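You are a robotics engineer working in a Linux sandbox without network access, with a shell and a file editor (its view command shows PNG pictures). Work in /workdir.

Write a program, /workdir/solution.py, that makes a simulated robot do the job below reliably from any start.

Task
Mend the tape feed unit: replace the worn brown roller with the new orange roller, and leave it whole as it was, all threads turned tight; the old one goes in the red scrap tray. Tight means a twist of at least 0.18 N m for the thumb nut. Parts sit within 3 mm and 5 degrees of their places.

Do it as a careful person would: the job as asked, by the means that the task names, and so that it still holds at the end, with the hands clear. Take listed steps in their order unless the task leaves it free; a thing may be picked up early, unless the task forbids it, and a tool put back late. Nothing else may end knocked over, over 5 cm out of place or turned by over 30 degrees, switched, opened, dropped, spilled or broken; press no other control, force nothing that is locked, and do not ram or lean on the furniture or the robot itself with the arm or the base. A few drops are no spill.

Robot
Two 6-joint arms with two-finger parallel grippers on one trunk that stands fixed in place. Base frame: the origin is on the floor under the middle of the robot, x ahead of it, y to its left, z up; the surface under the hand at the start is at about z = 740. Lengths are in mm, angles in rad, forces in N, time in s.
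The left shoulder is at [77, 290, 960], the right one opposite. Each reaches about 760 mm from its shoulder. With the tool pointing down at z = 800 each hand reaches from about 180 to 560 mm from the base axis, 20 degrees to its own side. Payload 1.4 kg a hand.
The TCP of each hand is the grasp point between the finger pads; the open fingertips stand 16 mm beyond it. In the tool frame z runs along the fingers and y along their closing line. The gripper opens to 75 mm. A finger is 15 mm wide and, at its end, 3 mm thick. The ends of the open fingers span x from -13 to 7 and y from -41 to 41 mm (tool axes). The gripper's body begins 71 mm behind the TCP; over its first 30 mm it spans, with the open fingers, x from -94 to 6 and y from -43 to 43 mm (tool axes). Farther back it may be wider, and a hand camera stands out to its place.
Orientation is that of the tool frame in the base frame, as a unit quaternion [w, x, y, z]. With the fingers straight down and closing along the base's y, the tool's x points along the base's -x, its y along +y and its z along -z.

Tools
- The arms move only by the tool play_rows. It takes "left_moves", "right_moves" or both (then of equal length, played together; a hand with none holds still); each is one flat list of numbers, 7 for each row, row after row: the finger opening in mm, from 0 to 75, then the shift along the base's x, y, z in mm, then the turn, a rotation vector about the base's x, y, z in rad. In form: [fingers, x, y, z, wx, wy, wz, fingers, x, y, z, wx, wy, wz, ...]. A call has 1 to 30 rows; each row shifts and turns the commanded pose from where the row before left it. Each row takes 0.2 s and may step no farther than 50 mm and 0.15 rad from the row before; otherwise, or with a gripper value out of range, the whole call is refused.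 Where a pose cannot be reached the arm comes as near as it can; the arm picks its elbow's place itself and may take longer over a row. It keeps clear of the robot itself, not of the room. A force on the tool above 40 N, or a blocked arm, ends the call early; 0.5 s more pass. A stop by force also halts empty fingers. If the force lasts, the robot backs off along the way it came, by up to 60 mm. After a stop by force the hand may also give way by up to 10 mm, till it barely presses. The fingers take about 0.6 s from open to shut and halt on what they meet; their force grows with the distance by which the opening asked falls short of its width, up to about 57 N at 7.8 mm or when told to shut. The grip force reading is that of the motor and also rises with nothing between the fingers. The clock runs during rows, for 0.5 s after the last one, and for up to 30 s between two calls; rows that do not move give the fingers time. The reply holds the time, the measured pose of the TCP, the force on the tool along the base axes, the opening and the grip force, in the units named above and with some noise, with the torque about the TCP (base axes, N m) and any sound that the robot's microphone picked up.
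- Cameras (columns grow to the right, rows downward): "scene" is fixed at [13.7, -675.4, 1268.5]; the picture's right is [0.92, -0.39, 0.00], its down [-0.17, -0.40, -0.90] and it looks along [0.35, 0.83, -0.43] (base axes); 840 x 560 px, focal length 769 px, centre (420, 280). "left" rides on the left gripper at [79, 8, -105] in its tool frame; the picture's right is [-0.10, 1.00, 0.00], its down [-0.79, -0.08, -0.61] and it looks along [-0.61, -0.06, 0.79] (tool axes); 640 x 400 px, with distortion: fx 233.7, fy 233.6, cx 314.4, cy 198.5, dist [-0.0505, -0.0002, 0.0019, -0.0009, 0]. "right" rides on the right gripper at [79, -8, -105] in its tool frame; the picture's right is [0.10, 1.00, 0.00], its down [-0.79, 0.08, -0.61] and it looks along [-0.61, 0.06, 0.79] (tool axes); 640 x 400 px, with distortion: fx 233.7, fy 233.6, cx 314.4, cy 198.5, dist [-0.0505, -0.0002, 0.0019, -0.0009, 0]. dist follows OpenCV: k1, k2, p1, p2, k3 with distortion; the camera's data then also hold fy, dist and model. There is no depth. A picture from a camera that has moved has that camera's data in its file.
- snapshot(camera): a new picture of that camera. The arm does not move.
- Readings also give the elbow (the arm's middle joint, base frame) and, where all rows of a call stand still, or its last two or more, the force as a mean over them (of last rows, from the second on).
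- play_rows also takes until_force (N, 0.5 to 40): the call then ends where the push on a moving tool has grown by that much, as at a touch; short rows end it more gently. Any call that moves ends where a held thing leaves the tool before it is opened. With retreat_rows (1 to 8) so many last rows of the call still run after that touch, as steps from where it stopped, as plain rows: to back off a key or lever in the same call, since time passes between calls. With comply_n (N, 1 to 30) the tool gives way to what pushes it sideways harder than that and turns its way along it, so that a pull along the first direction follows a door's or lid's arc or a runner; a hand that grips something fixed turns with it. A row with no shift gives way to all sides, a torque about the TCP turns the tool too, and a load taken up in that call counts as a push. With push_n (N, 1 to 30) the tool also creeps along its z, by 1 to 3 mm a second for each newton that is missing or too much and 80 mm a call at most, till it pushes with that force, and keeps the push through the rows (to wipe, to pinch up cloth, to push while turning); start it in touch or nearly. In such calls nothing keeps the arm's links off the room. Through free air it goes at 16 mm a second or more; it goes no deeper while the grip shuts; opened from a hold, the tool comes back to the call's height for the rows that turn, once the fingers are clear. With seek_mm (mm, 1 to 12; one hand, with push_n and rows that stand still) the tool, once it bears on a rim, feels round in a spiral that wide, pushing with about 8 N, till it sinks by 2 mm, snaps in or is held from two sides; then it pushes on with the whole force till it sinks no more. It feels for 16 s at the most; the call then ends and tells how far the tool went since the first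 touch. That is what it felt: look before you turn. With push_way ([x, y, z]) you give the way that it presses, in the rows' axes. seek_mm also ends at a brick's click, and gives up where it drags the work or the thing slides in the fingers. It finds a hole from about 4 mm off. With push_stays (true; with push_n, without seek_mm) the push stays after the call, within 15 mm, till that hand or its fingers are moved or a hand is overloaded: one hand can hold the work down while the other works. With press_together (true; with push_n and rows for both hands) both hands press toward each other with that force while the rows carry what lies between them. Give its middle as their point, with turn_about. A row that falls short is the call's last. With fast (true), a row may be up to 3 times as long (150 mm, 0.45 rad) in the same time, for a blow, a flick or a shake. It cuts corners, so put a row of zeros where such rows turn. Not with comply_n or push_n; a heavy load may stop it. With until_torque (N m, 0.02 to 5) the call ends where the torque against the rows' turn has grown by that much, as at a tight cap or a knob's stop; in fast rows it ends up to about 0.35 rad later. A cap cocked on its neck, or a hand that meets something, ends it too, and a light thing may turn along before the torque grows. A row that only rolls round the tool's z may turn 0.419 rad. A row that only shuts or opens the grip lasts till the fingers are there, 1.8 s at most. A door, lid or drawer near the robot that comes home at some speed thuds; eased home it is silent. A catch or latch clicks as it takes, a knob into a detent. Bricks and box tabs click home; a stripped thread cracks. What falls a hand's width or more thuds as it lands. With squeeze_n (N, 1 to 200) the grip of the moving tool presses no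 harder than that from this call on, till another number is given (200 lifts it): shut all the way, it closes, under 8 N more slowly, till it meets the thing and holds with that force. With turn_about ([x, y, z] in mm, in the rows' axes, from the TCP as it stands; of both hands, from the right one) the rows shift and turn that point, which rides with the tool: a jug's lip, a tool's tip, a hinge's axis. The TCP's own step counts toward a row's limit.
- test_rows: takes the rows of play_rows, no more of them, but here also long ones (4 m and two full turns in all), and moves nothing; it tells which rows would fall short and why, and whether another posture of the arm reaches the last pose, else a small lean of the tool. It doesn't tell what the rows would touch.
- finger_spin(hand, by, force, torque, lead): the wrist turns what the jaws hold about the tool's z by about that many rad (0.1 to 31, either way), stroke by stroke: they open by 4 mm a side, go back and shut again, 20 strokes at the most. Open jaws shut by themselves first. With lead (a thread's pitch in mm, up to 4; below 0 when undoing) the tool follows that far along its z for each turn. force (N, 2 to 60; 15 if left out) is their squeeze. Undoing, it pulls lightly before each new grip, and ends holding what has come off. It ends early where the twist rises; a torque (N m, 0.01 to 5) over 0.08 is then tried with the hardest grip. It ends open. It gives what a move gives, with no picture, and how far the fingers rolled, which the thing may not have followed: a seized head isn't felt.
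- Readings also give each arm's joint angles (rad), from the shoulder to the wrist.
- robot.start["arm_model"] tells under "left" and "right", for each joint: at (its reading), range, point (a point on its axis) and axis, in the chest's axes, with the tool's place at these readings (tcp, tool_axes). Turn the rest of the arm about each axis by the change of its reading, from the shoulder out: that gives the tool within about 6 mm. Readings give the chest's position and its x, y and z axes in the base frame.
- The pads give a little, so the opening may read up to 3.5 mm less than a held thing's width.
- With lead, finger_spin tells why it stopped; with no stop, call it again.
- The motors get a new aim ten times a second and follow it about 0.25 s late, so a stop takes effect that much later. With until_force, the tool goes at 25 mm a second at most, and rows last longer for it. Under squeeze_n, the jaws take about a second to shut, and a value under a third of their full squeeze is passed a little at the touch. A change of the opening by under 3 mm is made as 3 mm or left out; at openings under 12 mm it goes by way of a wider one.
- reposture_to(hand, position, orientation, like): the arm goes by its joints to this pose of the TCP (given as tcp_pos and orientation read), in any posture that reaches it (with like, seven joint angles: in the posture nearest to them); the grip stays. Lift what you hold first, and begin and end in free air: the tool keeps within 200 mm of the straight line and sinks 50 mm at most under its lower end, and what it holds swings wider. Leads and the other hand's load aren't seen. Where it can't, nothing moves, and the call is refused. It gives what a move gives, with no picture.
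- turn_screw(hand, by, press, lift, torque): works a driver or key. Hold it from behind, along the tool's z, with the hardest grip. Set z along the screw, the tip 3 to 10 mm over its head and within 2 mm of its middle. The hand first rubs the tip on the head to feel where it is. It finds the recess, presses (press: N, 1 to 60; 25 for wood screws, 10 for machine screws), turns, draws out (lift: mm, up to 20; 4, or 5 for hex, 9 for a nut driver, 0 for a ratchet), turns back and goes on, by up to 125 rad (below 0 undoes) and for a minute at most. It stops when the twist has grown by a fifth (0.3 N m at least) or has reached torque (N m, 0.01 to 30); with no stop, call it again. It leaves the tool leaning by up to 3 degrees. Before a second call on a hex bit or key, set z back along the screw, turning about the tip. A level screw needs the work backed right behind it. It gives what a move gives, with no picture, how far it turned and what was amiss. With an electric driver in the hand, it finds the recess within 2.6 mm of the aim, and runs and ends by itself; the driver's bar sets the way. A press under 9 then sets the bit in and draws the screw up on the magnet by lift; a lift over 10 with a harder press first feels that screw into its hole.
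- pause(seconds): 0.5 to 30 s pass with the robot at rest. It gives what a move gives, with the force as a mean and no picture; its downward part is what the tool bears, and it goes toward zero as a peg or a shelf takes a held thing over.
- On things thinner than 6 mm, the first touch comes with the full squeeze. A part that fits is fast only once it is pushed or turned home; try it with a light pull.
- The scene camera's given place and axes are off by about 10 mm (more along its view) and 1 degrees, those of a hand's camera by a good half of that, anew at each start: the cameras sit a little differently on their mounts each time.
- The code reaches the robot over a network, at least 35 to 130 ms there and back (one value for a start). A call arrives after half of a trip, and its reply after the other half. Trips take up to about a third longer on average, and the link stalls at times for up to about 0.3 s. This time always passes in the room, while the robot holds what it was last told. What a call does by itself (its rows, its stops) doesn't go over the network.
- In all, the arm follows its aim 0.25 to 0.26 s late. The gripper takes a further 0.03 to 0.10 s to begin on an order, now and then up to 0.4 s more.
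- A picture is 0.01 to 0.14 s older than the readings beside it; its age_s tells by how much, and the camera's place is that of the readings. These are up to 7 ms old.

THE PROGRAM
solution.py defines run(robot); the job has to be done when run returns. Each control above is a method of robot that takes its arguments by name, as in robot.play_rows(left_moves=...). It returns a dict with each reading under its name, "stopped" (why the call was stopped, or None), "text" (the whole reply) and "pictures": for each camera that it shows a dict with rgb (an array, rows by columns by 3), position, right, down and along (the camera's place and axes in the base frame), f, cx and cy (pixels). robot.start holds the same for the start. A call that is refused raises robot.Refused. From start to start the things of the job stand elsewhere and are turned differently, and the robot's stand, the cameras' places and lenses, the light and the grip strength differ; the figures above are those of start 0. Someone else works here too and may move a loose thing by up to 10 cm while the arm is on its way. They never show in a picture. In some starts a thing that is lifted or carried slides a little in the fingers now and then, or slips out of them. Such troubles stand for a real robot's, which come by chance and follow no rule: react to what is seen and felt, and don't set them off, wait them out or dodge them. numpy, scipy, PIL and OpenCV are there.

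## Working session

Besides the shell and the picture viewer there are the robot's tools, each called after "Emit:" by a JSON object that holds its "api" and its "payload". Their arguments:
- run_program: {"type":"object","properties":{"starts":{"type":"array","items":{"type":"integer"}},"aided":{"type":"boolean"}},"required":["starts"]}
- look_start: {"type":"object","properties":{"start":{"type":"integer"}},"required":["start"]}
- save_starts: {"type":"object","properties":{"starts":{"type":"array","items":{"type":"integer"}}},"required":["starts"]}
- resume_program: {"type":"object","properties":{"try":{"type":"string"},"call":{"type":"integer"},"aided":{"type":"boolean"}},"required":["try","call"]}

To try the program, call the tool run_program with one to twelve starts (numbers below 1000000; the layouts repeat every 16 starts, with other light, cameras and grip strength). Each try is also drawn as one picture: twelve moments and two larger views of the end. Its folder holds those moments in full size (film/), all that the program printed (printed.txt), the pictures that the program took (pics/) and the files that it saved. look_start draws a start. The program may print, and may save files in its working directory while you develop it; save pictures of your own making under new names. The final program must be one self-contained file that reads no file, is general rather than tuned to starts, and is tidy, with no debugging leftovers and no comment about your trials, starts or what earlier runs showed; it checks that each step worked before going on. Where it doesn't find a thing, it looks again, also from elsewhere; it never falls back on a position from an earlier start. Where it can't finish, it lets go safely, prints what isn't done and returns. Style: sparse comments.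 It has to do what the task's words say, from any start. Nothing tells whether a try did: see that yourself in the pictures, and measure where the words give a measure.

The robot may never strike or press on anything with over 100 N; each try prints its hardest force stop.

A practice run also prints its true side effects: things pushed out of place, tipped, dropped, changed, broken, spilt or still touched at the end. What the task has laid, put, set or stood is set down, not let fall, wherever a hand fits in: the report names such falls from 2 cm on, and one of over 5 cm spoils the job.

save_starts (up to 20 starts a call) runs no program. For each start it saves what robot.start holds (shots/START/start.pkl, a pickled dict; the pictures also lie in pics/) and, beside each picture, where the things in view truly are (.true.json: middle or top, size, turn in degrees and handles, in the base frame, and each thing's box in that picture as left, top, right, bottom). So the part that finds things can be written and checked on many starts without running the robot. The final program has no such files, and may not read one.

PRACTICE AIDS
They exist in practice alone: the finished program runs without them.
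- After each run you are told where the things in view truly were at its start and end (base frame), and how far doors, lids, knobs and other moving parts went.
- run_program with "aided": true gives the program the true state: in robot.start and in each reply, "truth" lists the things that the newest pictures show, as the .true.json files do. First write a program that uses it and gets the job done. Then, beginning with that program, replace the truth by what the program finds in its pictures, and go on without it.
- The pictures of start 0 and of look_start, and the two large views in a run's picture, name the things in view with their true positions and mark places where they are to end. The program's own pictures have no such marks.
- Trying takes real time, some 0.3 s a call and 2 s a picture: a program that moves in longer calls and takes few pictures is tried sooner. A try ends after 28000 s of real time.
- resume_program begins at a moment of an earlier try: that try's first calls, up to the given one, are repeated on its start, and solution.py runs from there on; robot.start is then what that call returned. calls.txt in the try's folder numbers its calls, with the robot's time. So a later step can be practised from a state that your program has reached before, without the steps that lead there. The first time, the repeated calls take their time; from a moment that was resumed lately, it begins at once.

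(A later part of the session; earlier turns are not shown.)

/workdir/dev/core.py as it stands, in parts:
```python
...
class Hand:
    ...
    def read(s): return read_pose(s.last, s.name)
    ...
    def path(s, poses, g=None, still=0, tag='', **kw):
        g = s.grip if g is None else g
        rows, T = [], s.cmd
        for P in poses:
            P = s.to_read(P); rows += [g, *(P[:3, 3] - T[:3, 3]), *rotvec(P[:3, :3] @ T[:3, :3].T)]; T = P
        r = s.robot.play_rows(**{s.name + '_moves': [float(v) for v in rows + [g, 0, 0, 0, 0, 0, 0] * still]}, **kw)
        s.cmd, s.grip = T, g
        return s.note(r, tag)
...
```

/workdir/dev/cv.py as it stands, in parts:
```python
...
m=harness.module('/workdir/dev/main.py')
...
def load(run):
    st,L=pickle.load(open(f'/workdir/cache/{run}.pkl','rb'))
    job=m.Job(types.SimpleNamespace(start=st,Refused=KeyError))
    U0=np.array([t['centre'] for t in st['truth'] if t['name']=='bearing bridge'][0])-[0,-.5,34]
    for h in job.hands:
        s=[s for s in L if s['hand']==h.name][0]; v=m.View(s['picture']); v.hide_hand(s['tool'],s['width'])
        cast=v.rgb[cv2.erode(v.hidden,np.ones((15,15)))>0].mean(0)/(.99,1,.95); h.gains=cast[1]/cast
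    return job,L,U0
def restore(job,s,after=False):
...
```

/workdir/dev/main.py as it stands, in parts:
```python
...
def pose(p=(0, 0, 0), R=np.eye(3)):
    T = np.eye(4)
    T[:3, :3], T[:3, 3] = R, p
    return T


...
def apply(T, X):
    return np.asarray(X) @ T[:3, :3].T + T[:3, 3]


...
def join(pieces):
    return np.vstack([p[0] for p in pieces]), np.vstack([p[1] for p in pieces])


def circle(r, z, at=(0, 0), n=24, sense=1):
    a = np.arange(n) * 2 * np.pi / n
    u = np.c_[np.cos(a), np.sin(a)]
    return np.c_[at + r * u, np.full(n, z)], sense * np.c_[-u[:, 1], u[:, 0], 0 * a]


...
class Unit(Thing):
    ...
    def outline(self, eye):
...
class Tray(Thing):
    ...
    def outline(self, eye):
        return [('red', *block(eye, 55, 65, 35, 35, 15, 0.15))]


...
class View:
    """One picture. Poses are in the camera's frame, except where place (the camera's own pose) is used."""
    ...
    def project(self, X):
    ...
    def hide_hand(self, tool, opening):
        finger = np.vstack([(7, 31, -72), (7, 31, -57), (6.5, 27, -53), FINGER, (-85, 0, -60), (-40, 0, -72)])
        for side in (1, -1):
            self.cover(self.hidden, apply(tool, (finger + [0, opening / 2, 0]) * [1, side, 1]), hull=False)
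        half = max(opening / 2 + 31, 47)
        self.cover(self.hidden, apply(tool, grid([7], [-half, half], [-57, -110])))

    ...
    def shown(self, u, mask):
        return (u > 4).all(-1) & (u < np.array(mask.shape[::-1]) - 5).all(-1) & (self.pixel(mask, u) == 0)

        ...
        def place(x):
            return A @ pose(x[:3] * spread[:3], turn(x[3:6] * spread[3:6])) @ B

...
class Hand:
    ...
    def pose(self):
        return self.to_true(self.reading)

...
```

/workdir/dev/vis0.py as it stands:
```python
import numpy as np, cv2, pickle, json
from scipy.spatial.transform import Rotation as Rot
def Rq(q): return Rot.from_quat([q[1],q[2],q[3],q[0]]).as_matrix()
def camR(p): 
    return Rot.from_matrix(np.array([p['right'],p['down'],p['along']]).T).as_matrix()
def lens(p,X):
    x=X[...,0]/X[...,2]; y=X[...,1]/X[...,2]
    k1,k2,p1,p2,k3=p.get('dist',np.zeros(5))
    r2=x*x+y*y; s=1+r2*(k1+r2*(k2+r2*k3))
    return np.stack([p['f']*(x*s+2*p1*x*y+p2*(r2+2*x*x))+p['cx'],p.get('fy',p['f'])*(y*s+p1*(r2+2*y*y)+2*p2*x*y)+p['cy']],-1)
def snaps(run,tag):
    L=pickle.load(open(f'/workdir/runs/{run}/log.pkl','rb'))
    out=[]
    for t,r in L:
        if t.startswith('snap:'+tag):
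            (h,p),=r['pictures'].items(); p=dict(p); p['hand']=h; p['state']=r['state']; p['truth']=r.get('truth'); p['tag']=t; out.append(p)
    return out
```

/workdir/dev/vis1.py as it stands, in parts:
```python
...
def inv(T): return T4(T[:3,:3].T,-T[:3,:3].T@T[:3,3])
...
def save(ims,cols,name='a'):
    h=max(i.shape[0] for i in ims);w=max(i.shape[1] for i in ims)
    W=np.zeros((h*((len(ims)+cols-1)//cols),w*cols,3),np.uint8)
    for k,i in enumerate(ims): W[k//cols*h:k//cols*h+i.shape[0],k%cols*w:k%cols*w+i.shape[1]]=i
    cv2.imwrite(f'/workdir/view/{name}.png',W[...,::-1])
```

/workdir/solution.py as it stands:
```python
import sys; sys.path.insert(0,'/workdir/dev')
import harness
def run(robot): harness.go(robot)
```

```bash
cd /workdir; sed -n 248,409p runs/041_start129/details.txt | cut -c1-260 | sed -e 's/look_at_unit<//; s/sighted True shift.*grasp/grasp/' | cut -c1-190 | grep -v "move<line_up\|tighten" | head -110; cat dev/t41.py
```

```text
#225 324.1 l move<travel pad [301.8 381.6 971.2] yaw -0 F [-3.6  0.1 -2.3] tq 0.01 g 40.6  
#226 326.6 r move<travel pad [ 405.2 -128.7  866.3] yaw -15 F [4.6 1.2 0.1] tq 0.06 g 39.8  
#227 look find<close_in<pick unit 0.90(0.83)/1.00 sighted True shift [ 0.9 -4.6 -0.8] [-3.4  1.3  1.5]
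     spot thumb nut True [26] nut 0.90(0.82)/1.00 nut 0.76(0.74)/1.00 nut 0.74(0.72)/1.00 [ -55.4 -137.9  -41. ] err [ 1.6 -0.4 -1. ] tilt 0/0
#228 328.5 r move<travel pad [ 409.1 -129.3  781.5] yaw -15 F [ 0.6 -0.1  2.8] tq 0.04 g 39.8  
#229 look close_in<pick<fetch unit 0.81(0.77)/0.68 unit 0.81(0.77)/0.68 sighted True shift [ 2.9 -3.9 -0. ] [-3.7  1.7  1.3]
     spot thumb nut True [26] nut 0.91(0.88)/1.00 nut 0.71(0.70)/1.00 nut 0.70(0.68)/1.00 [ -54.6 -138.   -42.1] err [ 2.4 -0.5 -2.1] tilt 0/0
#230 330.4 r move<close_in pad [ 409.5 -130.   760.6] yaw -15 F [-1.1 -0.7  1.7] tq 0.01 g 39.8  
#231 331.6 r move<close_in pad [ 408.9 -131.2  752.1] yaw -15 F [-0.1 -0.3  2. ] tq -0.02 g 39.8  
#232 333.2 r shut<pick pad [ 408.8 -131.1  751.9] yaw -15 F [0. 0. 0.] tq 0.0 g 24.9  
#233 335.0 r move<pick pad [ 408.  -131.9  863.1] yaw -15 F [-1.  -1.8 -2.3] tq 0.04 g 24.9  
#234 339.9 r move<travel pad [464.6 -53.8 865.4] yaw 140 F [-1.7 -0.8 -0.5] tq -0.02 g 24.9  
#235 look offers<screw_on nut 1.00(1.00)/0.60 unit 0.95(0.91)/0.97 grasp [-1.3  0.2  0.8] [-20.6  -0.  -77.9] load [  1.6 -59.   72.5] 130.9 err [-1.6  1.4 -0.5] tilt 2/2
#237 look line_up<offers nut 0.98(0.97)/0.61 unit 0.90(0.87)/1.00 grasp [-3.3  0.5  3. ] [-20.3  -0.3 -78. ] load [ -2.8 -59.5  51.4] 131.0 err [-3.8  2.9 -2.6] tilt 0/1
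#239 look line_up<offers nut 0.96(0.96)/0.61 unit 0.89(0.86)/1.00 grasp [-3.5  0.6  3.3] [-20.4  -0.5 -77.9] load [ -0.5 -60.8  50.4] 130.6 err [-4.5  2.7 -2.6] tilt 0/1
#241 look line_up<offers nut 0.98(0.98)/0.61 unit 0.90(0.87)/1.00 grasp [-3.5  0.7  3.4] [-20.6  -0.7 -77.9] load [ -0.9 -62.4  50.3] 130.5 err [-3.8  3.1 -2.7] tilt 1/1
#243 look line_up<offers nut 0.96(0.96)/0.61 unit 0.91(0.88)/1.00 grasp [-3.9  0.8  3.8] [-20.7  -1.2 -77.9] load [ -0.7 -62.2  49.5] 130.4 err [-4.6  3.4 -2.5] tilt 0/1
#245 look line_up<offers nut 0.94(0.94)/0.61 unit 0.91(0.88)/1.00 grasp [-3.6  0.8  3.5] [-20.9  -1.1 -77.8] load [ -0.2 -62.3  49.6] 130.4 err [-4.1  3.2 -2.4] tilt 0/1
#246 348.6 r sink<screw_on pad [465.9 -56.8 841.7] yaw 140 F [ 0.6  0.3 -2.1] tq 0.02 g 24.9  
#247 349.4 r sink<screw_on pad [465.7 -57.1 839.1] yaw 140 F [ 7.5  3.9 -0.2] tq -0.04 g 24.9  
#248 350.1 r sink<screw_on pad [465.6 -57.1 838. ] yaw 140 F [2.9 1.4 1.9] tq 0.05 g 24.9  
#249 350.9 r sink<screw_on pad [465.9 -57.2 837.3] yaw 140 F [5.7 2.6 7.3] tq 0.01 g 24.9  
#250 351.7 r sink<screw_on pad [466.3 -56.6 838.4] yaw 140 F [-5.3 -2.6 -1.6] tq -0.01 g 24.9  
#251 354.2 r screw_on pad [463.8 -49.9 836.8] yaw -80 F [-7.6 -4.7  0.3] tq 0.01 g 24.9  
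#252 355.8 r pull<comes_free pad [463.7 -50.8 851.2] yaw -80 F [-5.1 -2.  -1.9] tq -0.03 g 24.9  
#253 356.9 r move<offers pad [465.4 -51.  867.4] yaw -79 F [-9.7 -5.9 -1.6] tq -0.01 g 24.9  
#254 363.4 r move<travel pad [467.5 -56.3 866.9] yaw 140 F [0.8 1.6 0. ] tq -0.02 g 24.9  
#255 look offers<screw_on nut 1.00(0.98)/0.61 unit 0.95(0.93)/0.97 grasp [-1.8  0.4  1.5] [-20.7  -0.9 -77.9] load [  2.7 -62.4  73.3] 130.6 err [-2.3  2.1 -0.7] tilt 1/2
#257 look line_up<offers nut 0.98(0.98)/0.61 unit 0.91(0.88)/1.00 grasp [-2.8  0.6  2.8] [-20.9  -0.9 -77.8] load [  1.  -63.2  51.6] 130.5 err [-4.1  2.3 -2.4] tilt 1/2
#258 366.2 r sink<screw_on pad [467.6 -57.2 843.8] yaw 140 F [-1.3  0.6  0. ] tq -0.05 g 24.9  
#259 366.9 r sink<screw_on pad [467.7 -57.2 841.1] yaw 140 F [-0.7  1.1  2.1] tq -0.02 g 24.9  
#260 367.7 r sink<screw_on pad [467.1 -57.3 838.6] yaw 140 F [-5.8 -2.1  2.2] tq -0.03 g 24.9  
#261 368.5 r sink<screw_on pad [467.2 -57.3 838.1] yaw 140 F [4.9 4.  9.1] tq 0.01 g 24.9  
#262 369.2 r sink<screw_on pad [466.6 -56.5 839.2] yaw 140 F [4.4 1.9 3.2] tq 0.01 g 24.9  
#263 371.8 r screw_on pad [463.8 -50.9 837.4] yaw -79 F [-5.9 -4.4  3.5] tq 0.09 g 24.9  
#264 373.4 r pull<comes_free pad [463.2 -52.5 848.3] yaw -79 F [-3.6 -1.  -1.3] tq 0.0 g 24.9  
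#265 374.2 r move<offers pad [462.3 -52.3 865. ] yaw -79 F [-7.7 -5.8 -0.3] tq 0.04 g 24.9  
#266 380.8 r move<travel pad [465.5 -55.5 864.2] yaw 140 F [-8.2 -3.  -1.8] tq -0.04 g 24.9  
#267 look offers<screw_on nut 1.00(0.99)/0.62 unit 0.96(0.94)/0.97 grasp [-1.6  0.3  1.5] [-20.8  -0.6 -77.8] load [  0.9 -61.5  70.3] 130.6 err [-3.1  2.  -1.7] tilt 0/1
#269 look line_up<offers nut 0.96(0.96)/0.61 unit 0.89(0.86)/1.00 grasp [-2.9  0.7  3.1] [-20.8  -0.5 -77.8] load [ -2.6 -62.1  48.5] 130.7 err [-4.6  2.4 -2.5] tilt 0/1
#271 look line_up<offers nut 0.91(0.91)/0.62 unit 0.89(0.87)/1.00 grasp [-2.7  0.6  2.8] [-20.6  -0.6 -77.9] load [  0.1 -60.6  52.7] 130.6 err [-3.9  2.8 -2.3] tilt 0/1
#273 look line_up<offers nut 0.96(0.96)/0.61 unit 0.91(0.88)/1.00 grasp [-3.3  0.7  3.5] [-20.6  -0.9 -77.9] load [ -2.2 -61.2  48.4] 130.7 err [-4.1  3.3 -2.6] tilt 0/1
#275 look line_up<offers nut 0.96(0.96)/0.62 unit 0.89(0.86)/1.00 grasp [-3.2  0.8  3.5] [-20.9  -0.7 -77.8] load [ -1.5 -61.5  49.5] 130.5 err [-4.5  3.  -2.5] tilt 1/2
#276 388.4 r sink<screw_on pad [464.7 -55.8 842.2] yaw 140 F [ 5.2  3.1 -0.4] tq 0.01 g 24.9  
#277 389.1 r sink<screw_on pad [465.8 -54.9 840.1] yaw 140 F [2.9 0.6 0.5] tq 0.05 g 24.9  
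#278 389.9 r sink<screw_on pad [465.3 -55.7 838.5] yaw 140 F [7.  3.1 4.1] tq 0.01 g 24.9  
#279 390.8 r sink<screw_on pad [465.  -55.3 837.7] yaw 140 F [-0.6  1.   4.3] tq 0.01 g 24.9  
#280 391.5 r sink<screw_on pad [465.6 -55.1 839.6] yaw 140 F [-8.2 -4.5 -1.3] tq 0.0 g 24.9  
#281 394.2 r screw_on pad [464.1 -51.8 837.3] yaw -80 F [-5.4 -4.3 -0.6] tq 0.04 g 24.9  
#282 395.8 r pull<comes_free pad [462.6 -51.6 849.7] yaw -80 F [-0.3 -0.3 -2.5] tq 0.05 g 24.9  
#283 396.5 r move<offers pad [464.1 -52.2 866.6] yaw -80 F [-8.2 -4.6 -1.1] tq -0.04 g 24.9  
#284 403.1 r move<travel pad [467.1 -54.8 867.5] yaw 140 F [-8.6 -4.5 -1.7] tq -0.02 g 24.9  
#285 look offers<screw_on nut 1.00(0.98)/0.62 unit 0.94(0.92)/0.97 grasp [-1.   0.4  1.1] [-20.9  -0.6 -77.8] load [  2.5 -60.3  74.3] 130.4 err [-2.6  2.2 -0.7] tilt 0/2
#287 look line_up<offers nut 0.98(0.97)/0.64 unit 0.92(0.90)/1.00 grasp [-2.3  0.7  2.6] [-20.8  -0.9 -77.9] load [ -2.7 -62.4  49.3] 130.3 err [-3.7  3.1 -1.7] tilt 0/1
#289 look line_up<offers nut 0.93(0.93)/0.64 unit 0.90(0.87)/1.00 grasp [-2.6  0.7  3. ] [-20.8  -0.9 -77.8] load [  0.6 -61.   52.9] 130.6 err [-4.4  2.5 -3.1] tilt 0/2
#291 look line_up<offers nut 0.98(0.98)/0.64 unit 0.89(0.86)/1.00 grasp [-3.   0.8  3.4] [-20.8  -1.1 -77.9] load [ -2.  -62.2  47.2] 130.7 err [-3.9  3.3 -2.8] tilt 1/1
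#293 look line_up<offers nut 0.93(0.93)/0.64 unit 0.91(0.89)/1.00 grasp [-2.4  0.7  2.7] [-20.8  -1.  -77.9] load [  2.3 -61.4  54.1] 130.7 err [-3.7  3.  -2.9] tilt 0/2
#295 look line_up<offers nut 0.98(0.98)/0.64 unit 0.91(0.87)/1.00 grasp [-2.5  0.7  2.9] [-20.8  -0.8 -77.8] load [ -1.8 -63.9  48.3] 130.7 err [-3.8  2.7 -2.7] tilt 0/2
#297 look line_up<offers nut 0.95(0.94)/0.64 unit 0.91(0.88)/1.00 grasp [-2.9  0.8  3.3] [-20.8  -1.  -77.8] load [  1.  -61.6  51.3] 130.6 err [-4.1  2.9 -2.7] tilt 0/2
#298 413.9 r sink<screw_on pad [467.3 -55.  844.7] yaw 140 F [-0.4 -0.7  1.4] tq 0.02 g 24.9  
#299 414.6 r sink<screw_on pad [467.4 -55.  842.4] yaw 140 F [0.2 0.5 0.5] tq 0.0 g 24.9  
#300 415.4 r sink<screw_on pad [467.7 -55.4 839.6] yaw 140 F [2.3 1.8 0.4] tq -0.03 g 24.9  
#301 416.2 r sink<screw_on pad [467.6 -55.6 837.3] yaw 140 F [6.6 2.2 6.5] tq -0.01 g 24.9  
#302 416.9 r sink<screw_on pad [467.6 -55.7 836.8] yaw 140 F [6.1 4.4 9.9] tq -0.02 g 24.9  
#303 417.7 r sink<screw_on pad [467.2 -55.7 837.5] yaw 140 F [-4.5 -3.1  1. ] tq -0.02 g 24.9  
#304 420.3 r screw_on pad [464.7 -50.8 836.4] yaw -80 F [-6.7 -5.1  2.8] tq 0.07 g 24.9  
#305 421.8 r pull<comes_free pad [464.  -51.6 848.7] yaw -80 F [-3.4 -2.5 -1.1] tq 0.05 g 24.9  
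#306 422.8 r move<offers pad [465.2 -51.2 866.4] yaw -80 F [-7.3 -5.5 -1.5] tq 0.04 g 24.9  
#307 429.4 r move<travel pad [467.  -55.5 866.2] yaw 140 F [2.8 1.2 0.2] tq 0.0 g 24.9  
#308 look offers<screw_on nut 1.00(0.98)/0.64 unit 0.95(0.93)/0.97 grasp [-1.2  0.4  1.5] [-20.7  -0.7 -77.9] load [  2.4 -61.   72.6] 130.3 err [-2.7  2.4 -1.4] tilt 0/2
#310 look line_up<offers nut 0.93(0.92)/0.64 unit 0.91(0.88)/1.00 grasp [-2.6  0.7  3.1] [-20.6  -1.  -77.9] load [  0.8 -63.   51. ] 130.3 err [-4.2  2.4 -3. ] tilt 0/1
#312 look line_up<offers nut 0.96(0.96)/0.64 unit 0.91(0.87)/1.00 grasp [-2.9  0.7  3.5] [-20.4  -1.3 -78. ] load [  2.2 -64.1  50.1] 130.6 err [-4.7  3.3 -1.9] tilt 1/1
#313 433.8 r sink<screw_on pad [468.2 -58.1 842.1] yaw 140 F [5.4 3.1 0.2] tq -0.02 g 24.9  
#314 434.6 r sink<screw_on pad [468.3 -58.3 839.2] yaw 140 F [5.9 3.6 0.1] tq -0.02 g 24.9  
#315 435.3 r sink<screw_on pad [469.3 -58.5 837. ] yaw 140 F [3.2 2.  0.7] tq 0.01 g 24.9  
#316 436.1 r sink<screw_on pad [469.1 -58.4 834.6] yaw 140 F [5.8 3.2 2.1] tq 0.01 g 24.9  
#317 436.9 r sink<screw_on pad [468.9 -58.5 833.9] yaw 140 F [5.8 3.  5.2] tq -0.01 g 24.9  
#318 439.4 r screw_on pad [461.  -49.3 833.1] yaw -79 F [3.5 3.9 7.8] tq 0.05 g 24.9  
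#319 441.0 r pull<comes_free pad [461.7 -50.1 844.8] yaw -80 F [-2.9 -1.6 -1.2] tq 0.01 g 24.9  
#320 441.9 r move<offers pad [461.5 -50.3 863. ] yaw -80 F [-1.4  0.8 -1.6] tq 0.04 g 24.9  
#321 448.5 r move<travel pad [467.1 -56.5 865.5] yaw 140 F [2.1 2.  0.8] tq -0.01 g 24.9  
#322 look offers<screw_on nut 0.96(0.95)/0.64 unit 0.96(0.94)/0.97 grasp [-1.1  0.5  1.7] [-20.7  -0.6 -77.9] load [  2.3 -63.1  70.6] 130.6 err [-2.8  2.4 -1.4] tilt 1/2
#324 look line_up<offers nut 0.96(0.96)/0.64 unit 0.97(0.94)/1.00 grasp [-2.   0.8  2.8] [-20.8  -0.8 -77.8] load [ -1.5 -62.1  51.4] 130.5 err [-4.5  2.4 -2.6] tilt 0/2
#326 look line_up<offers nut 0.96(0.96)/0.64 unit 0.91(0.89)/1.00 grasp [-2.2  0.8  2.9] [-20.8  -0.9 -77.8] load [ -1.5 -60.5  51.1] 130.6 err [-4.5  3.  -2.9] tilt 0/2
#328 look line_up<offers nut 0.96(0.96)/0.64 unit 0.92(0.89)/1.00 grasp [-2.4  0.8  3.2] [-20.8  -1.1 -77.8] load [ -4.9 -60.7  47. ] 130.6 err [-4.9  2.8 -3. ] tilt 0/1
#330 look line_up<offers nut 0.91(0.91)/0.64 unit 0.95(0.92)/1.00 grasp [-1.9  0.7  2.6] [-20.9  -0.8 -77.8] load [ -1.4 -59.1  54.7] 130.6 err [-4.4  2.4 -2.3] tilt 0/2
#332 look line_up<offers nut 0.95(0.95)/0.64 unit 0.95(0.92)/1.00 grasp [-2.1  0.8  2.8] [-20.9  -0.9 -77.8] load [ -2.7 -59.6  50.6] 130.6 err [-4.7  2.9 -2.4] tilt 0/1
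#334 look line_up<offers nut 0.95(0.94)/0.64 unit 0.93(0.91)/1.00 grasp [-2.   0.7  2.7] [-20.9  -0.6 -77.8] load [ -2.5 -59.7  52.4] 130.6 err [-4.5  2.8 -2.6] tilt 0/1
#335 458.8 r sink<screw_on pad [463.1 -53.2 844.9] yaw 140 F [1.9 1.4 0.3] tq 0.03 g 24.9  
#336 459.5 r sink<screw_on pad [462.4 -53.  841.2] yaw 140 F [1.2 0.8 1.2] tq 0.02 g 24.9  
#337 460.3 r sink<screw_on pad [461.4 -52.7 837.9] yaw 140 F [1.  0.9 1. ] tq -0.03 g 24.9  
#338 461.1 r sink<screw_on pad [461.  -52.4 836.2] yaw 140 F [2.6 0.2 4.2] tq 0.03 g 24.9  
#339 461.9 r sink<screw_on pad [461.  -52.6 835.8] yaw 140 F [6.7 3.6 8.3] tq 0.05 g 24.9  
#340 462.7 r sink<screw_on pad [461.  -52.6 836.2] yaw 140 F [-3.1 -1.9  4. ] tq 0.04 g 24.9  
#341 465.2 r screw_on pad [463.4 -54.8 833.6] yaw -80 F [-7.2 -5.7  3.6] tq 0.08 g 24.9  
#342 467.1 r pull<comes_free pad [463.4 -55.8 835.3] yaw -80 F [6.6 5.3 0.6] tq 0.0 g 24.9 stopped in row 5 (right hand): the force on the tool changed by as much as was asked; the commanded
#343 468.0 r release<screw_on pad [463.5 -54.9 836.2] yaw -80 F [-2.9 -1.8 -1.2] tq 0.01 g 39.8  
#344 468.8 r move<screw_on pad [463.5 -55.4 860.2] yaw -80 F [ 7.   3.7 -0.9] tq -0.04 g 39.8  
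#345 475.4 r move<travel pad [463.8 -52.7 868.1] yaw 140 F [-7.6 -3.9 -0.4] tq 0.03 g 39.8  
#346 look reach_in<run_down unit 0.93(0.90)/0.97 sighted True shift [-0.3 -1.2  0.7] [-3.4  0.4  2.2]
#347 476.2 r move<reach_in pad [462.  -54.2 856.2] yaw 140 F [ 8.1  3.8 -0.1] tq 0.01 g 39.8  
#348 look reach_in<run_down unit 0.94(0.92)/1.00 sighted True shift [-1.2 -1.3 -0.2] [-3.6  0.3  2.1]
#349 477.5 r move<reach_in pad [464.4 -53.8 839.8] yaw 140 F [0.  1.7 2. ] tq 0.02 g 39.8  
     lift 6.4 nut 0.76(0.74)/1.00 err [0.  0.5 1.4] tilt 0/0
#350 479.4 r shut<run_down pad [463.  -54.4 837.4] yaw 140 F [-8.  -3.6 -0.6] tq -0.02 g 24.4  
#351 481.9 r run_down<screw_on pad [463.3 -54.3 836. ] yaw -80 F [-9.8 -6.  -1.1] tq 0.06 g 24.4  
#352 486.4 r shut<run_down pad [463.3 -54.7 836.2] yaw 140 F [-1.1  0.1 -0.8] tq 0.0 g 24.9  
#353 489.0 r run_down<screw_on pad [463.6 -53.8 835.1] yaw -80 F [-8.6 -4.  -0.8] tq 0.06 g 24.9  
#354 493.5 r shut<run_down pad [462.8 -54.6 835.3] yaw 140 F [-6.6 -3.8  1.5] tq -0.02 g 24.9  
#355 496.0 r run_down<screw_on pad [463.2 -54.  834.4] yaw -80 F [-4.6 -3.4  0.1] tq 0.1 g 24.9  
import sys,time; sys.path.insert(0,'/workdir/dev')
from cv import *
from vis1 import save
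np.set_printoptions(precision=2,suppress=True,linewidth=200)
run,n,k=sys.argv[1],int(sys.argv[2]),int(sys.argv[3])
job,L,U0=load(run)
s=[s for s in L if s['n']==n][0]; h,v=restore(job,s,True); part=job.parts[k]
F=[]; fit=m.View.fit
def f2(s,o,*a,**kw): f=fit(s,o,*a,**kw); F.append((o,f)); return f
m.View.fit=f2
print('pose',(m.inv(job.unit.pose)@part.pose)[:3,3],'cam in part',(m.inv(part.pose)@v.place)[:3,3],'lean',np.degrees(np.arccos(-h.pose()[2,2])))
P=part.pose
print(job.spot(v,part))
ims=[]
for o,T,t in [(part.loose_outlines()[0],m.inv(v.place)@P,'prior')]+[(o,f.pose,f'{f.match:.2f} {f.merit:.2f} {f.seen:.2f}') for o,f in [F[0]]+sorted(F,key=lambda e:-e[1].merit)[:4]]:
    c=v.project(m.apply(T,part.middle)).round().astype(int); r=50
    x0,y0=max(c[0]-r,0),max(c[1]-r,0)
    p=cv2.resize(s['picture']['rgb'][y0:y0+2*r,x0:x0+2*r],None,fx=4,fy=4,interpolation=cv2.INTER_CUBIC)
    for l,X,D in o(m.inv(T)[:3,3]):
        for u in v.project(m.apply(T,X)): cv2.circle(p,tuple(np.round((u-[x0,y0]+.5)*4-.5).astype(int)),1,(0,0,255),-1)
    cv2.putText(p,t,(4,16),0,.5,(255,255,0)); ims.append(p); print(t,(m.inv(job.unit.pose)@v.place@T)[:3,3],np.degrees(np.arccos((v.place@T)[2,2])).round())
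save(ims,3)
```

```bash
cd /workdir/dev; cat > t57.py <<'EOF'
"""error of the load estimate at the last line_up of each offer, along/across the camera's view"""
import sys,glob,re
import numpy as np
np.set_printoptions(precision=1,suppress=True)
num=r'\[([^\]]*)\]'
A={}
for d in sorted(sum([glob.glob(f'/workdir/runs/{p}_*') for p in sys.argv[1:]],[])):
    try: T=open(d+'/details.txt').read().split('\n')
    except Exception: continue
    out=[]; last=None; yaw=0; first=None
    for l in T:
        g=re.search(r' yaw (-?\d+) F',l)
        if g: yaw=np.radians(float(g.group(1)))
        if ' look ' in l and 'offers' in l and ' err ' in l:
            e=np.array(re.search(' err '+num,l).group(1).split(),float)-[0,.5,0]
            t=-np.array([np.cos(yaw),np.sin(yaw),0]); last=(l.split()[3],e@t,e@np.cross([0,0,1],t))
            if 'line_up' not in l: first=last[1]
        if 'sink<' in l and last:
            out.append(f'{last[0][0]}{last[1]:+.1f}({first:+.1f})/{last[2]:+.1f}'); A.setdefault(last[0],[]).append(last[1:]+(first,)); last=None
    print(d.split('/')[-1],' '.join(out))
for k,v in A.items(): v=np.array(v); print(k,len(v),v.mean(0),v.std(0))
EOF
python t57.py 041 034 023 025 | cut -c1-200
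```

```text
023_start64 r-0.3(-1.1)/+1.5 n-2.5(-1.1)/+0.1 n+0.2(-0.6)/+0.7
023_start65 r-0.1(-0.5)/+0.2
023_start66 r-0.6(-0.2)/+0.7 b-1.2(-0.1)/+0.8 n+0.5(+1.1)/+0.2 n+0.5(+0.7)/+0.1 n+0.3(+1.2)/+0.3 n+0.4(+0.3)/-0.4 n-0.4(-0.1)/-0.7 n-0.5(-0.4)/+0.2 n-1.2(-0.2)/-0.3 n-1.3(+0.6)/+0.2
023_start67 
023_start68 r-0.8(-0.8)/+0.8
023_start69 r-0.4(-0.1)/+0.5
023_start70 r+0.7(+0.6)/-0.4 b-0.1(+0.1)/-0.3 n-2.7(-1.6)/-0.5 n-0.8(-0.5)/+0.2
023_start71 r+1.2(+1.5)/-0.2 b+0.9(+0.9)/+0.1 b+0.6(+1.0)/+0.2 n-2.5(-2.0)/-0.3 n-0.5(-0.1)/+0.6
023_start72 
023_start73 r-0.2(-1.5)/+0.6 b-0.6(-0.1)/+0.4 b-0.2(+0.2)/+0.4 n-0.8(-0.5)/-0.6 n-1.1(-0.4)/+0.6
023_start74 r+0.5(+1.4)/-0.8
023_start76 r-0.2(+0.8)/-0.6 r-0.2(+0.0)/-1.1 b+0.6(-0.1)/+0.0 n-2.5(-2.3)/-0.9 n-0.5(-0.6)/-0.2
025_start65 r-0.3(-0.6)/+0.8 b-0.2(-0.2)/+0.4 b-0.4(-0.5)/+0.2 n-1.1(-0.1)/+0.2 n-0.6(-0.9)/+0.9
025_start66 r+0.8(+0.8)/+0.8 r+0.1(-0.3)/+0.1
025_start67 r-1.1(-0.2)/+1.3 b+0.7(+0.4)/-0.1
025_start68 r-1.4(-0.6)/+1.0 b-0.3(+0.0)/+0.6 n-0.1(+0.7)/+0.2 n-0.9(-0.5)/+0.6
025_start69 
025_start74 r+0.5(+0.2)/-1.0 b+0.5(+0.5)/+0.8 b-0.8(-0.9)/+1.3 n-5.3(-2.9)/-0.2 n-0.2(-0.4)/+1.0
025_start77 r+0.7(+1.0)/-0.7 r+0.1(+0.9)/-1.0 b-0.1(+0.4)/-0.4 n-3.4(-3.1)/-0.6 n-2.2(-0.9)/+0.5 n-1.8(+0.2)/-0.8 n-1.2(-0.1)/-0.3
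025_start78 
025_start79 r-0.3(+0.5)/-0.3 r+0.2(+1.1)/-0.7 r+0.1(+0.3)/-0.2 b-0.1(+0.6)/+1.0 n-5.7(-1.7)/-0.5
025_start80 r+0.1(+0.1)/+0.7
025_start81 r-0.1(-0.8)/+0.9 b+0.9(+0.9)/+0.0 n-1.1(-0.3)/+0.5 n-1.8(-1.9)/+0.9
025_start82 r+0.4(+1.1)/+0.3
034_start112 r-0.2(-1.3)/+0.5
034_start113 r+0.0(+0.9)/+0.4 b-1.0(-0.3)/+0.5 n-2.3(-1.7)/-0.1 n-0.9(-0.9)/+0.6
034_start114 r-0.3(-0.3)/+0.5 b-0.9(-0.5)/+0.7 n-2.1(-0.6)/-0.2 n-1.7(-0.8)/+0.8
034_start115 r-1.2(-1.6)/+0.8 b-0.3(-0.3)/+0.6 n-0.1(-0.2)/-0.1 n+1.1(+1.3)/+0.2
034_start116 r-1.3(+0.5)/+0.5 b-1.2(-0.3)/+1.2 n-2.9(-1.1)/-0.6 n-1.0(-1.0)/+0.3
034_start117 r-0.3(-1.6)/+0.8 b-1.3(-0.5)/+0.5 n-0.2(-0.7)/-0.1 n-1.2(+0.4)/-0.1
034_start118 r+0.1(+0.9)/-0.5 b+0.6(-0.7)/-0.4 n-4.3(-1.5)/-1.0 n-4.5(-3.7)/-0.6 n-4.8(-4.0)/-0.9 n-0.6(-0.4)/+0.9
034_start119 r+1.4(+0.1)/+0.0 r+1.4(+0.5)/+0.2 b+0.1(-0.3)/-0.3 n-2.0(-1.8)/-0.3 n-1.6(-1.5)/+0.5
034_start120 r+1.3(+0.7)/-0.2 b+0.3(+0.1)/+0.0 n-2.3(-1.9)/-0.4 n-1.9(-1.3)/-0.0
034_start121 r+1.1(+2.1)/-0.7 b-0.1(+0.2)/-0.6 n-3.2(-2.0)/-0.9 n-0.3(-0.3)/+0.4
034_start122 r+0.8(+0.1)/-0.6 b+0.3(+0.1)/+0.1 n-0.5(-0.3)/-0.4 n-0.0(+0.2)/+0.6
034_start123 r+0.6(+1.5)/-0.9 b-0.5(-0.4)/+0.6 n-2.6(-1.1)/-0.2 n-1.3(-0.5)/+0.6
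041_start124 r+1.1(+0.4)/-0.6 b+0.5(-0.1)/-0.5 n-1.1(-1.5)/-0.4 n-1.1(-0.6)/-0.0
041_start125 r+0.6(+0.4)/-0.1 b+0.1(+0.8)/+0.2 n-2.0(-3.3)/+0.1 n-1.8(-2.3)/+0.1 n-1.4(-1.2)/+0.4
041_start126 r-0.2(-0.7)/+0.3 b-0.1(-0.3)/+0.3 n-0.4(-0.1)/+0.3 n+0.4(+0.8)/+0.3
041_start127 r+0.3(+0.7)/+0.2 b-0.2(-0.4)/+0.8 n-2.6(-1.2)/-0.2 n-1.2(-1.2)/+0.1 n-2.3(-1.2)/+0.1
041_start128 r-0.6(-0.9)/+1.1 b-1.4(+0.0)/+1.2 n-1.2(-0.7)/-0.6 n-0.3(-0.9)/+0.6
041_start129 r-0.6(-0.9)/+1.4 b-0.9(+0.1)/+0.5 n-4.9(-1.8)/-0.6 n-4.3(-2.8)/-1.3 n-5.1(-3.3)/-1.0 n-4.7(-3.1)/-0.8 n-5.4(-3.3)/-0.9 n-4.9(-3.4)/-1.1 n-0.2(-0.4)/+0.8
041_start130 r-1.6(-1.8)/+0.5 b-1.3(-1.1)/+0.1 n-1.1(-0.9)/+0.0 n-0.9(-1.0)/+0.7
041_start131 r-0.9(-0.5)/+0.8 b-0.2(-0.5)/+0.2 n+0.2(-0.1)/-0.2 n+0.3(+0.4)/-0.6
041_start132 r-0.4(-0.7)/+0.9 b-0.3(-1.1)/+0.9 n-2.7(-1.1)/-0.6 n-1.0(-1.1)/+0.5
041_start133 r-0.7(-0.3)/+0.7 b-1.2(+0.3)/+1.0 n-2.3(-2.1)/-0.1 n-0.9(-0.2)/-0.4
041_start134 r+0.9(+1.5)/-0.2 b-0.3(+0.3)/-0.8 n-1.7(-0.6)/-0.2 n-0.9(+0.6)/+0.1
041_start135 r+1.1(+1.0)/-0.8 b-0.9(-0.9)/+1.1 n-4.9(-1.6)/-1.0 n-0.2(+0.0)/+0.4
roll 50 [0.  0.2 0.1] [0.7 0.7 0.9]
nut 86 [-1.7 -0.1 -1. ] [1.6 0.5 1.2]
brid 39 [-0.3  0.3 -0.1] [0.6 0.5 0.5]
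```

```bash
cd /workdir/dev; cat cache2.py; (python cache2.py 041_start129 & python cache2.py 041_start130; wait) 2>&1 | tail -3; ls ../cache | tr '\n' ' '; cat vis1.py | head -30
```

```text
"""cache2.py RUN: stores, for each look, the picture and the state before it"""
import sys,io,contextlib,pickle,copy
sys.path.insert(0,'/workdir/dev')
import numpy as np, harness
run=sys.argv[1]; out=[]
import os,re
def patch(m,rec):
    src=open(f"/workdir/runs/{run}/solution.py").read(); k=re.search(r"patch=(drops.*)\)\s*$",src)
    if k:
        import drops; eval(k.group(1))(m,rec)
    look=m.Job.look
    def l(job,h):
        st=dict(hand=h.name,shift=h.shift.copy(),tilt=h.tilt.copy(),holding=h.holding and job.parts.index(h.part),held=h.holding,grasp=None if h.grasp is None else h.grasp.copy())
        st['things']=[{k:copy.deepcopy(getattr(t,k)) for k in('pose','seat','entry','mounted','lost')} for t in (*job.parts,job.unit,job.tray)]
        v=look(job,h)
        if v is not None:
            f=sys._getframe(1); n=[]
            while f and len(n)<3:
                if f.f_code.co_filename.endswith('main.py'): n.append(f.f_code.co_name)
                f=f.f_back
            st.update(n=rec.n,by='<'.join(n),picture=v.picture,tool=h.tool,width=h.width,reading=h.reading.copy(),place=v.place,sighted=v.sighted,truth=rec.last.get('truth'),grasp2=None if h.grasp is None else h.grasp.copy(),shift2=h.shift.copy(),tilt2=h.tilt.copy())
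            out.append(st)
        return v
    m.Job.look=l
with contextlib.redirect_stdout(io.StringIO()):
    rec=harness.go(None,run,patch=patch)
st=dict(rec.start)
pickle.dump((st,out),open(f'/workdir/cache/{run}.pkl','wb')); print(run,len(out),rec.n)
041_start130 64 363
041_start129 94 457
018_start1.pkl 018_start12.pkl 019_start10.pkl 019_start11.pkl 019_start13.pkl 019_start14.pkl 019_start2.pkl 019_start3.pkl 019_start4.pkl 019_start5.pkl 019_start6.pkl 019_start7.pkl 019_start8.pkl 019_start9.pkl 022_start48.pkl 022_start49.pkl 022_start50.pkl 022_start51.pkl 022_start52.pkl 022_start53.pkl 022_start56.pkl 022_start59.pkl 022_start60.pkl 022_start61.pkl 022_start62.pkl 022_start63.pkl 023_start64.pkl 023_start65.pkl 023_start66.pkl 023_start67.pkl 023_start68.pkl 023_start69.pkl 023_start70.pkl 023_start71.pkl 023_start72.pkl 023_start73.pkl 023_start74.pkl 023_start76.pkl 025_start66.pkl 025_start67.pkl 025_start69.pkl 025_start78.pkl 025_start79.pkl 025_start80.pkl 025_start82.pkl 041_start129.pkl 041_start130.pkl t30.out t36_022.out t36_023.out t42.out from vis0 import *
from scipy.optimize import least_squares
from scipy.ndimage import map_coordinates, gaussian_filter1d
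def T4(R,p):
    T=np.eye(4);T[:3,:3]=R;T[:3,3]=p;return T
def inv(T): return T4(T[:3,:3].T,-T[:3,:3].T@T[:3,3])
def ap(T,X): return X@T[:3,:3].T+T[:3,3]
def step(v): return T4(Rot.from_rotvec(v[3:]).as_matrix(),v[:3])
def chans(rgb):
    r,g,b=[rgb[...,i].astype(np.float32) for i in range(3)]
    return dict(white=r*.7+b*.3,red=r-g,brass=r-b,dark=-(r+2*g+b)/4,light=(r+2*g+b)/4)
def seg(a,b,n,m=0.06):
    a,b=np.array(a,float),np.array(b,float); t=np.linspace(m,1-m,n)[:,None]
    return a+t*(b-a),np.tile((b-a)/np.linalg.norm(b-a),(n,1))
def cat(L): return np.vstack([l[0] for l in L]),np.vstack([l[1] for l in L])
def boxsil(eye,a,b,z0,z1,n=30):
    c=[(a,-b),(a,b),(-a,b),(-a,-b)]; vis=[eye[0]>a,eye[1]>b,eye[0]<-a,eye[1]<-b]
    return cat([seg((*c[i],z0 if vis[i] else z1),(*c[(i+1)%4],z0 if vis[i] else z1),n) for i in range(4)])
def cylsil(eye,c,r,z0,z1,n=40):
    a=np.arange(n)*2*np.pi/n; u=np.c_[np.cos(a),np.sin(a)]
    near=(eye[:2]-c-r*u)*u; near=near.sum(1)>0
    return np.c_[c+r*u,np.where(near,z0,z1)],np.c_[-u[:,1],u[:,0],0*a]
def normals(p,T,X,D):
    u=lens(p,ap(T,X)); t=lens(p,ap(T,X+0.2*D))-u; t/=np.linalg.norm(t,axis=1)[:,None]
    return u,np.c_[-t[:,1],t[:,0]]
def edges(img,u,n,reach,thr):
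    s=np.arange(-reach-2,reach+2.01,0.25)
    P=u[:,None]+s[None,:,None]*n[:,None]; t=np.c_[n[:,1],-n[:,0]][:,None]
    prof=sum(map_coordinates(img,[(P+k*t)[...,1],(P+k*t)[...,0]],order=1,mode='nearest') for k in(-1,0,1))/3
    g=-gaussian_filter1d(prof,2.5,axis=1,order=1)*4
```

```bash
cd /workdir/dev; cat > t58.py <<'EOF'
"""overlay of the load fit and of the truth"""
import sys; sys.path.insert(0,'/workdir/dev')
from cv import *
from vis1 import save
np.set_printoptions(precision=2,suppress=True,linewidth=200)
ims=[]
for a in sys.argv[1:]:
    run,n=a.split(':'); n=int(n)
    job,L,U0=load(run); s=[s for s in L if s['n']==n][0]; h,v=restore(job,s,True); part=h.part
    T=h.tool@h.grasp; c=v.project(m.apply(T,part.middle)).round().astype(int); r=34; z=7
    x0,y0=c[0]-r,c[1]-r
    p0=cv2.resize(s['picture']['rgb'][y0:y0+2*r,x0:x0+2*r],None,fx=z,fy=z,interpolation=cv2.INTER_CUBIC); p=p0.copy()
    P=m.apply(m.inv(job.unit.pose)@v.place@T,part.middle)
    t=min([t for t in s['truth'] if t['name']=='thumb nut'],key=lambda t:np.linalg.norm(t['centre']-U0-P))
    d=v.place[:3,:3].T@(t['centre']-U0+[0,.5,0]-P)
    w=m.View(s['picture']); w.hide_hand(h.tool,h.width)
    for TT,col in((T,(0,0,255)),(m.pose(d)@T,(255,0,0))):
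        for l,X,D in part.outline(m.inv(TT)[:3,3]):
            U=v.project(m.apply(TT,X))
            for u in U[w.shown(U,w.hidden)]: cv2.circle(p,tuple(np.round((u-[x0,y0]+.5)*z-.5).astype(int)),2,col,-1)
    ims+=[p]
save(ims,3)
EOF
python t58.py 041_start129:235 041_start129:243 025_start79:$(grep "look look_at_unit<line_up" ../runs/025_start79/details.txt | grep " nut " | tail -1 | cut -d' ' -f1 | tr -d '#') 041_start129:$(grep "look look_at_unit<line_up" ../runs/041_start129/details.txt | tail -1 | cut -d' ' -f1 | tr -d '#') 041_start130:$(grep "look look_at_unit<line_up" ../runs/041_start130/details.txt | tail -1 | cut -d' ' -f1 | tr -d '#'); grep -n "def save" -A8 vis1.py
```

```text
46:def save(ims,cols,name='a'):
47-    h=max(i.shape[0] for i in ims);w=max(i.shape[1] for i in ims)
48-    W=np.zeros((h*((len(ims)+cols-1)//cols),w*cols,3),np.uint8)
49-    for k,i in enumerate(ims): W[k//cols*h:k//cols*h+i.shape[0],k%cols*w:k%cols*w+i.shape[1]]=i
50-    cv2.imwrite(f'/workdir/view/{name}.png',W[...,::-1])
```

View /workdir/view/a.png

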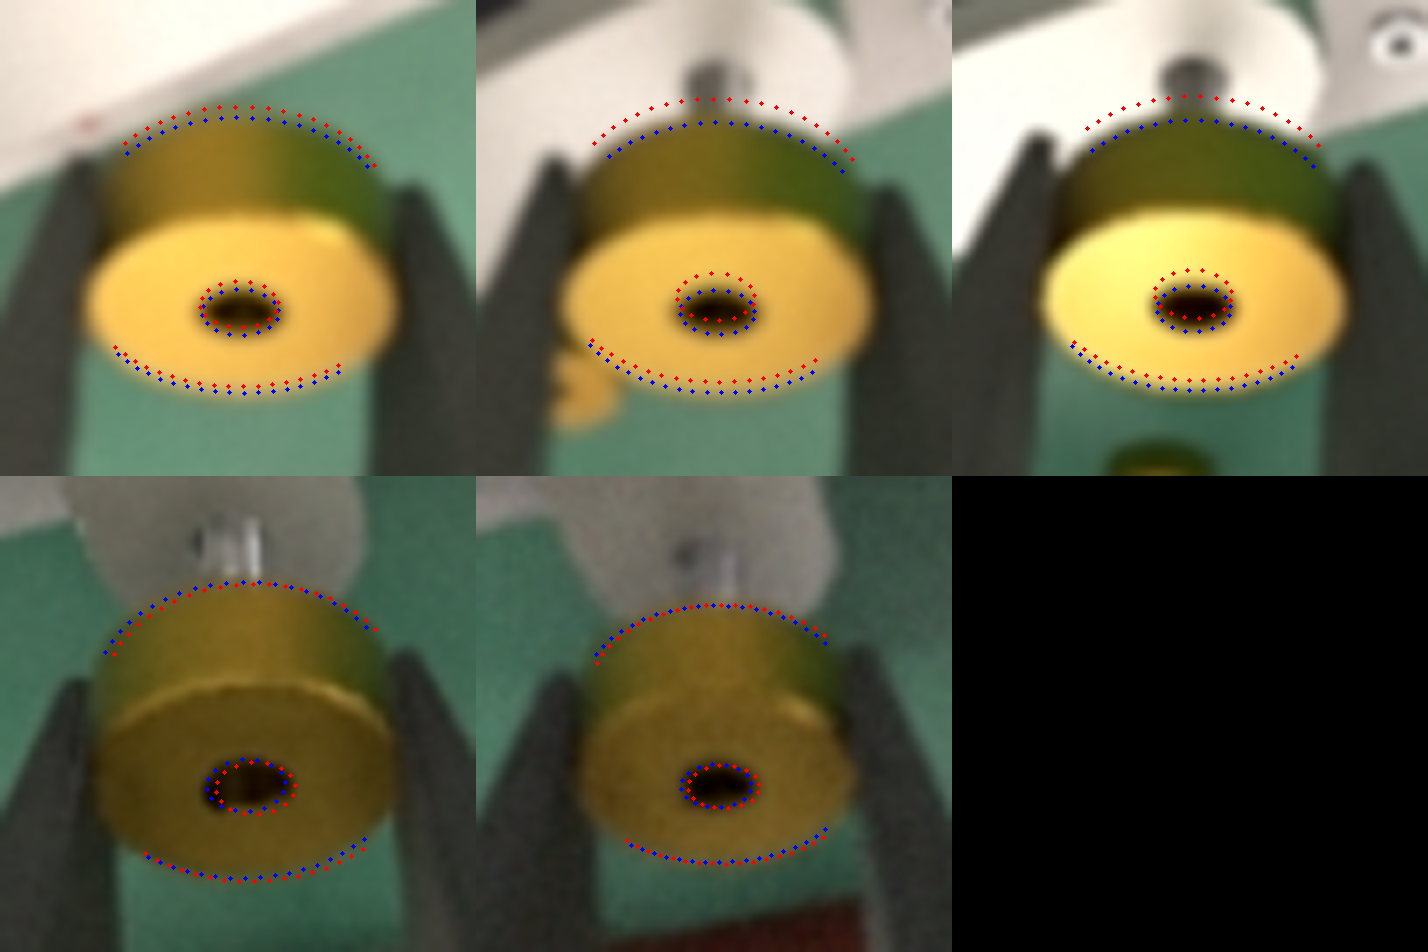

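```bash
cd /workdir/dev; cat > t59.py <<'EOF'
"""overlay of unit fits"""
import sys; sys.path.insert(0,'/workdir/dev')
from cv import *
from vis1 import save
np.set_printoptions(precision=2,suppress=True,linewidth=200)
ims=[]
for a in sys.argv[1:]:
    run,n=a.split(':'); n=int(n)
    job,L,U0=load(run); s=[s for s in L if s['n']==n][0]; h,v=restore(job,s,False)
    T0=h.tool@m.inv(h.pose())@job.unit.pose; T1=m.inv(s['place'])@job.unit.pose
    z=2; p=cv2.resize(s['picture']['rgb'],None,fx=z,fy=z,interpolation=cv2.INTER_CUBIC)
    for TT,col in((T0,(255,0,0)),(T1,(0,0,255))):
        for l,X,D in job.unit.outline(m.inv(TT)[:3,3]):
            U=v.project(m.apply(TT,X))
            for u in U[v.shown(U,v.hidden)]: cv2.circle(p,tuple(np.round((u+.5)*z-.5).astype(int)),2,col,-1)
    ims+=[p]
save(ims,1)
EOF
python t59.py 041_start130:162
```

```text
(no output)
```

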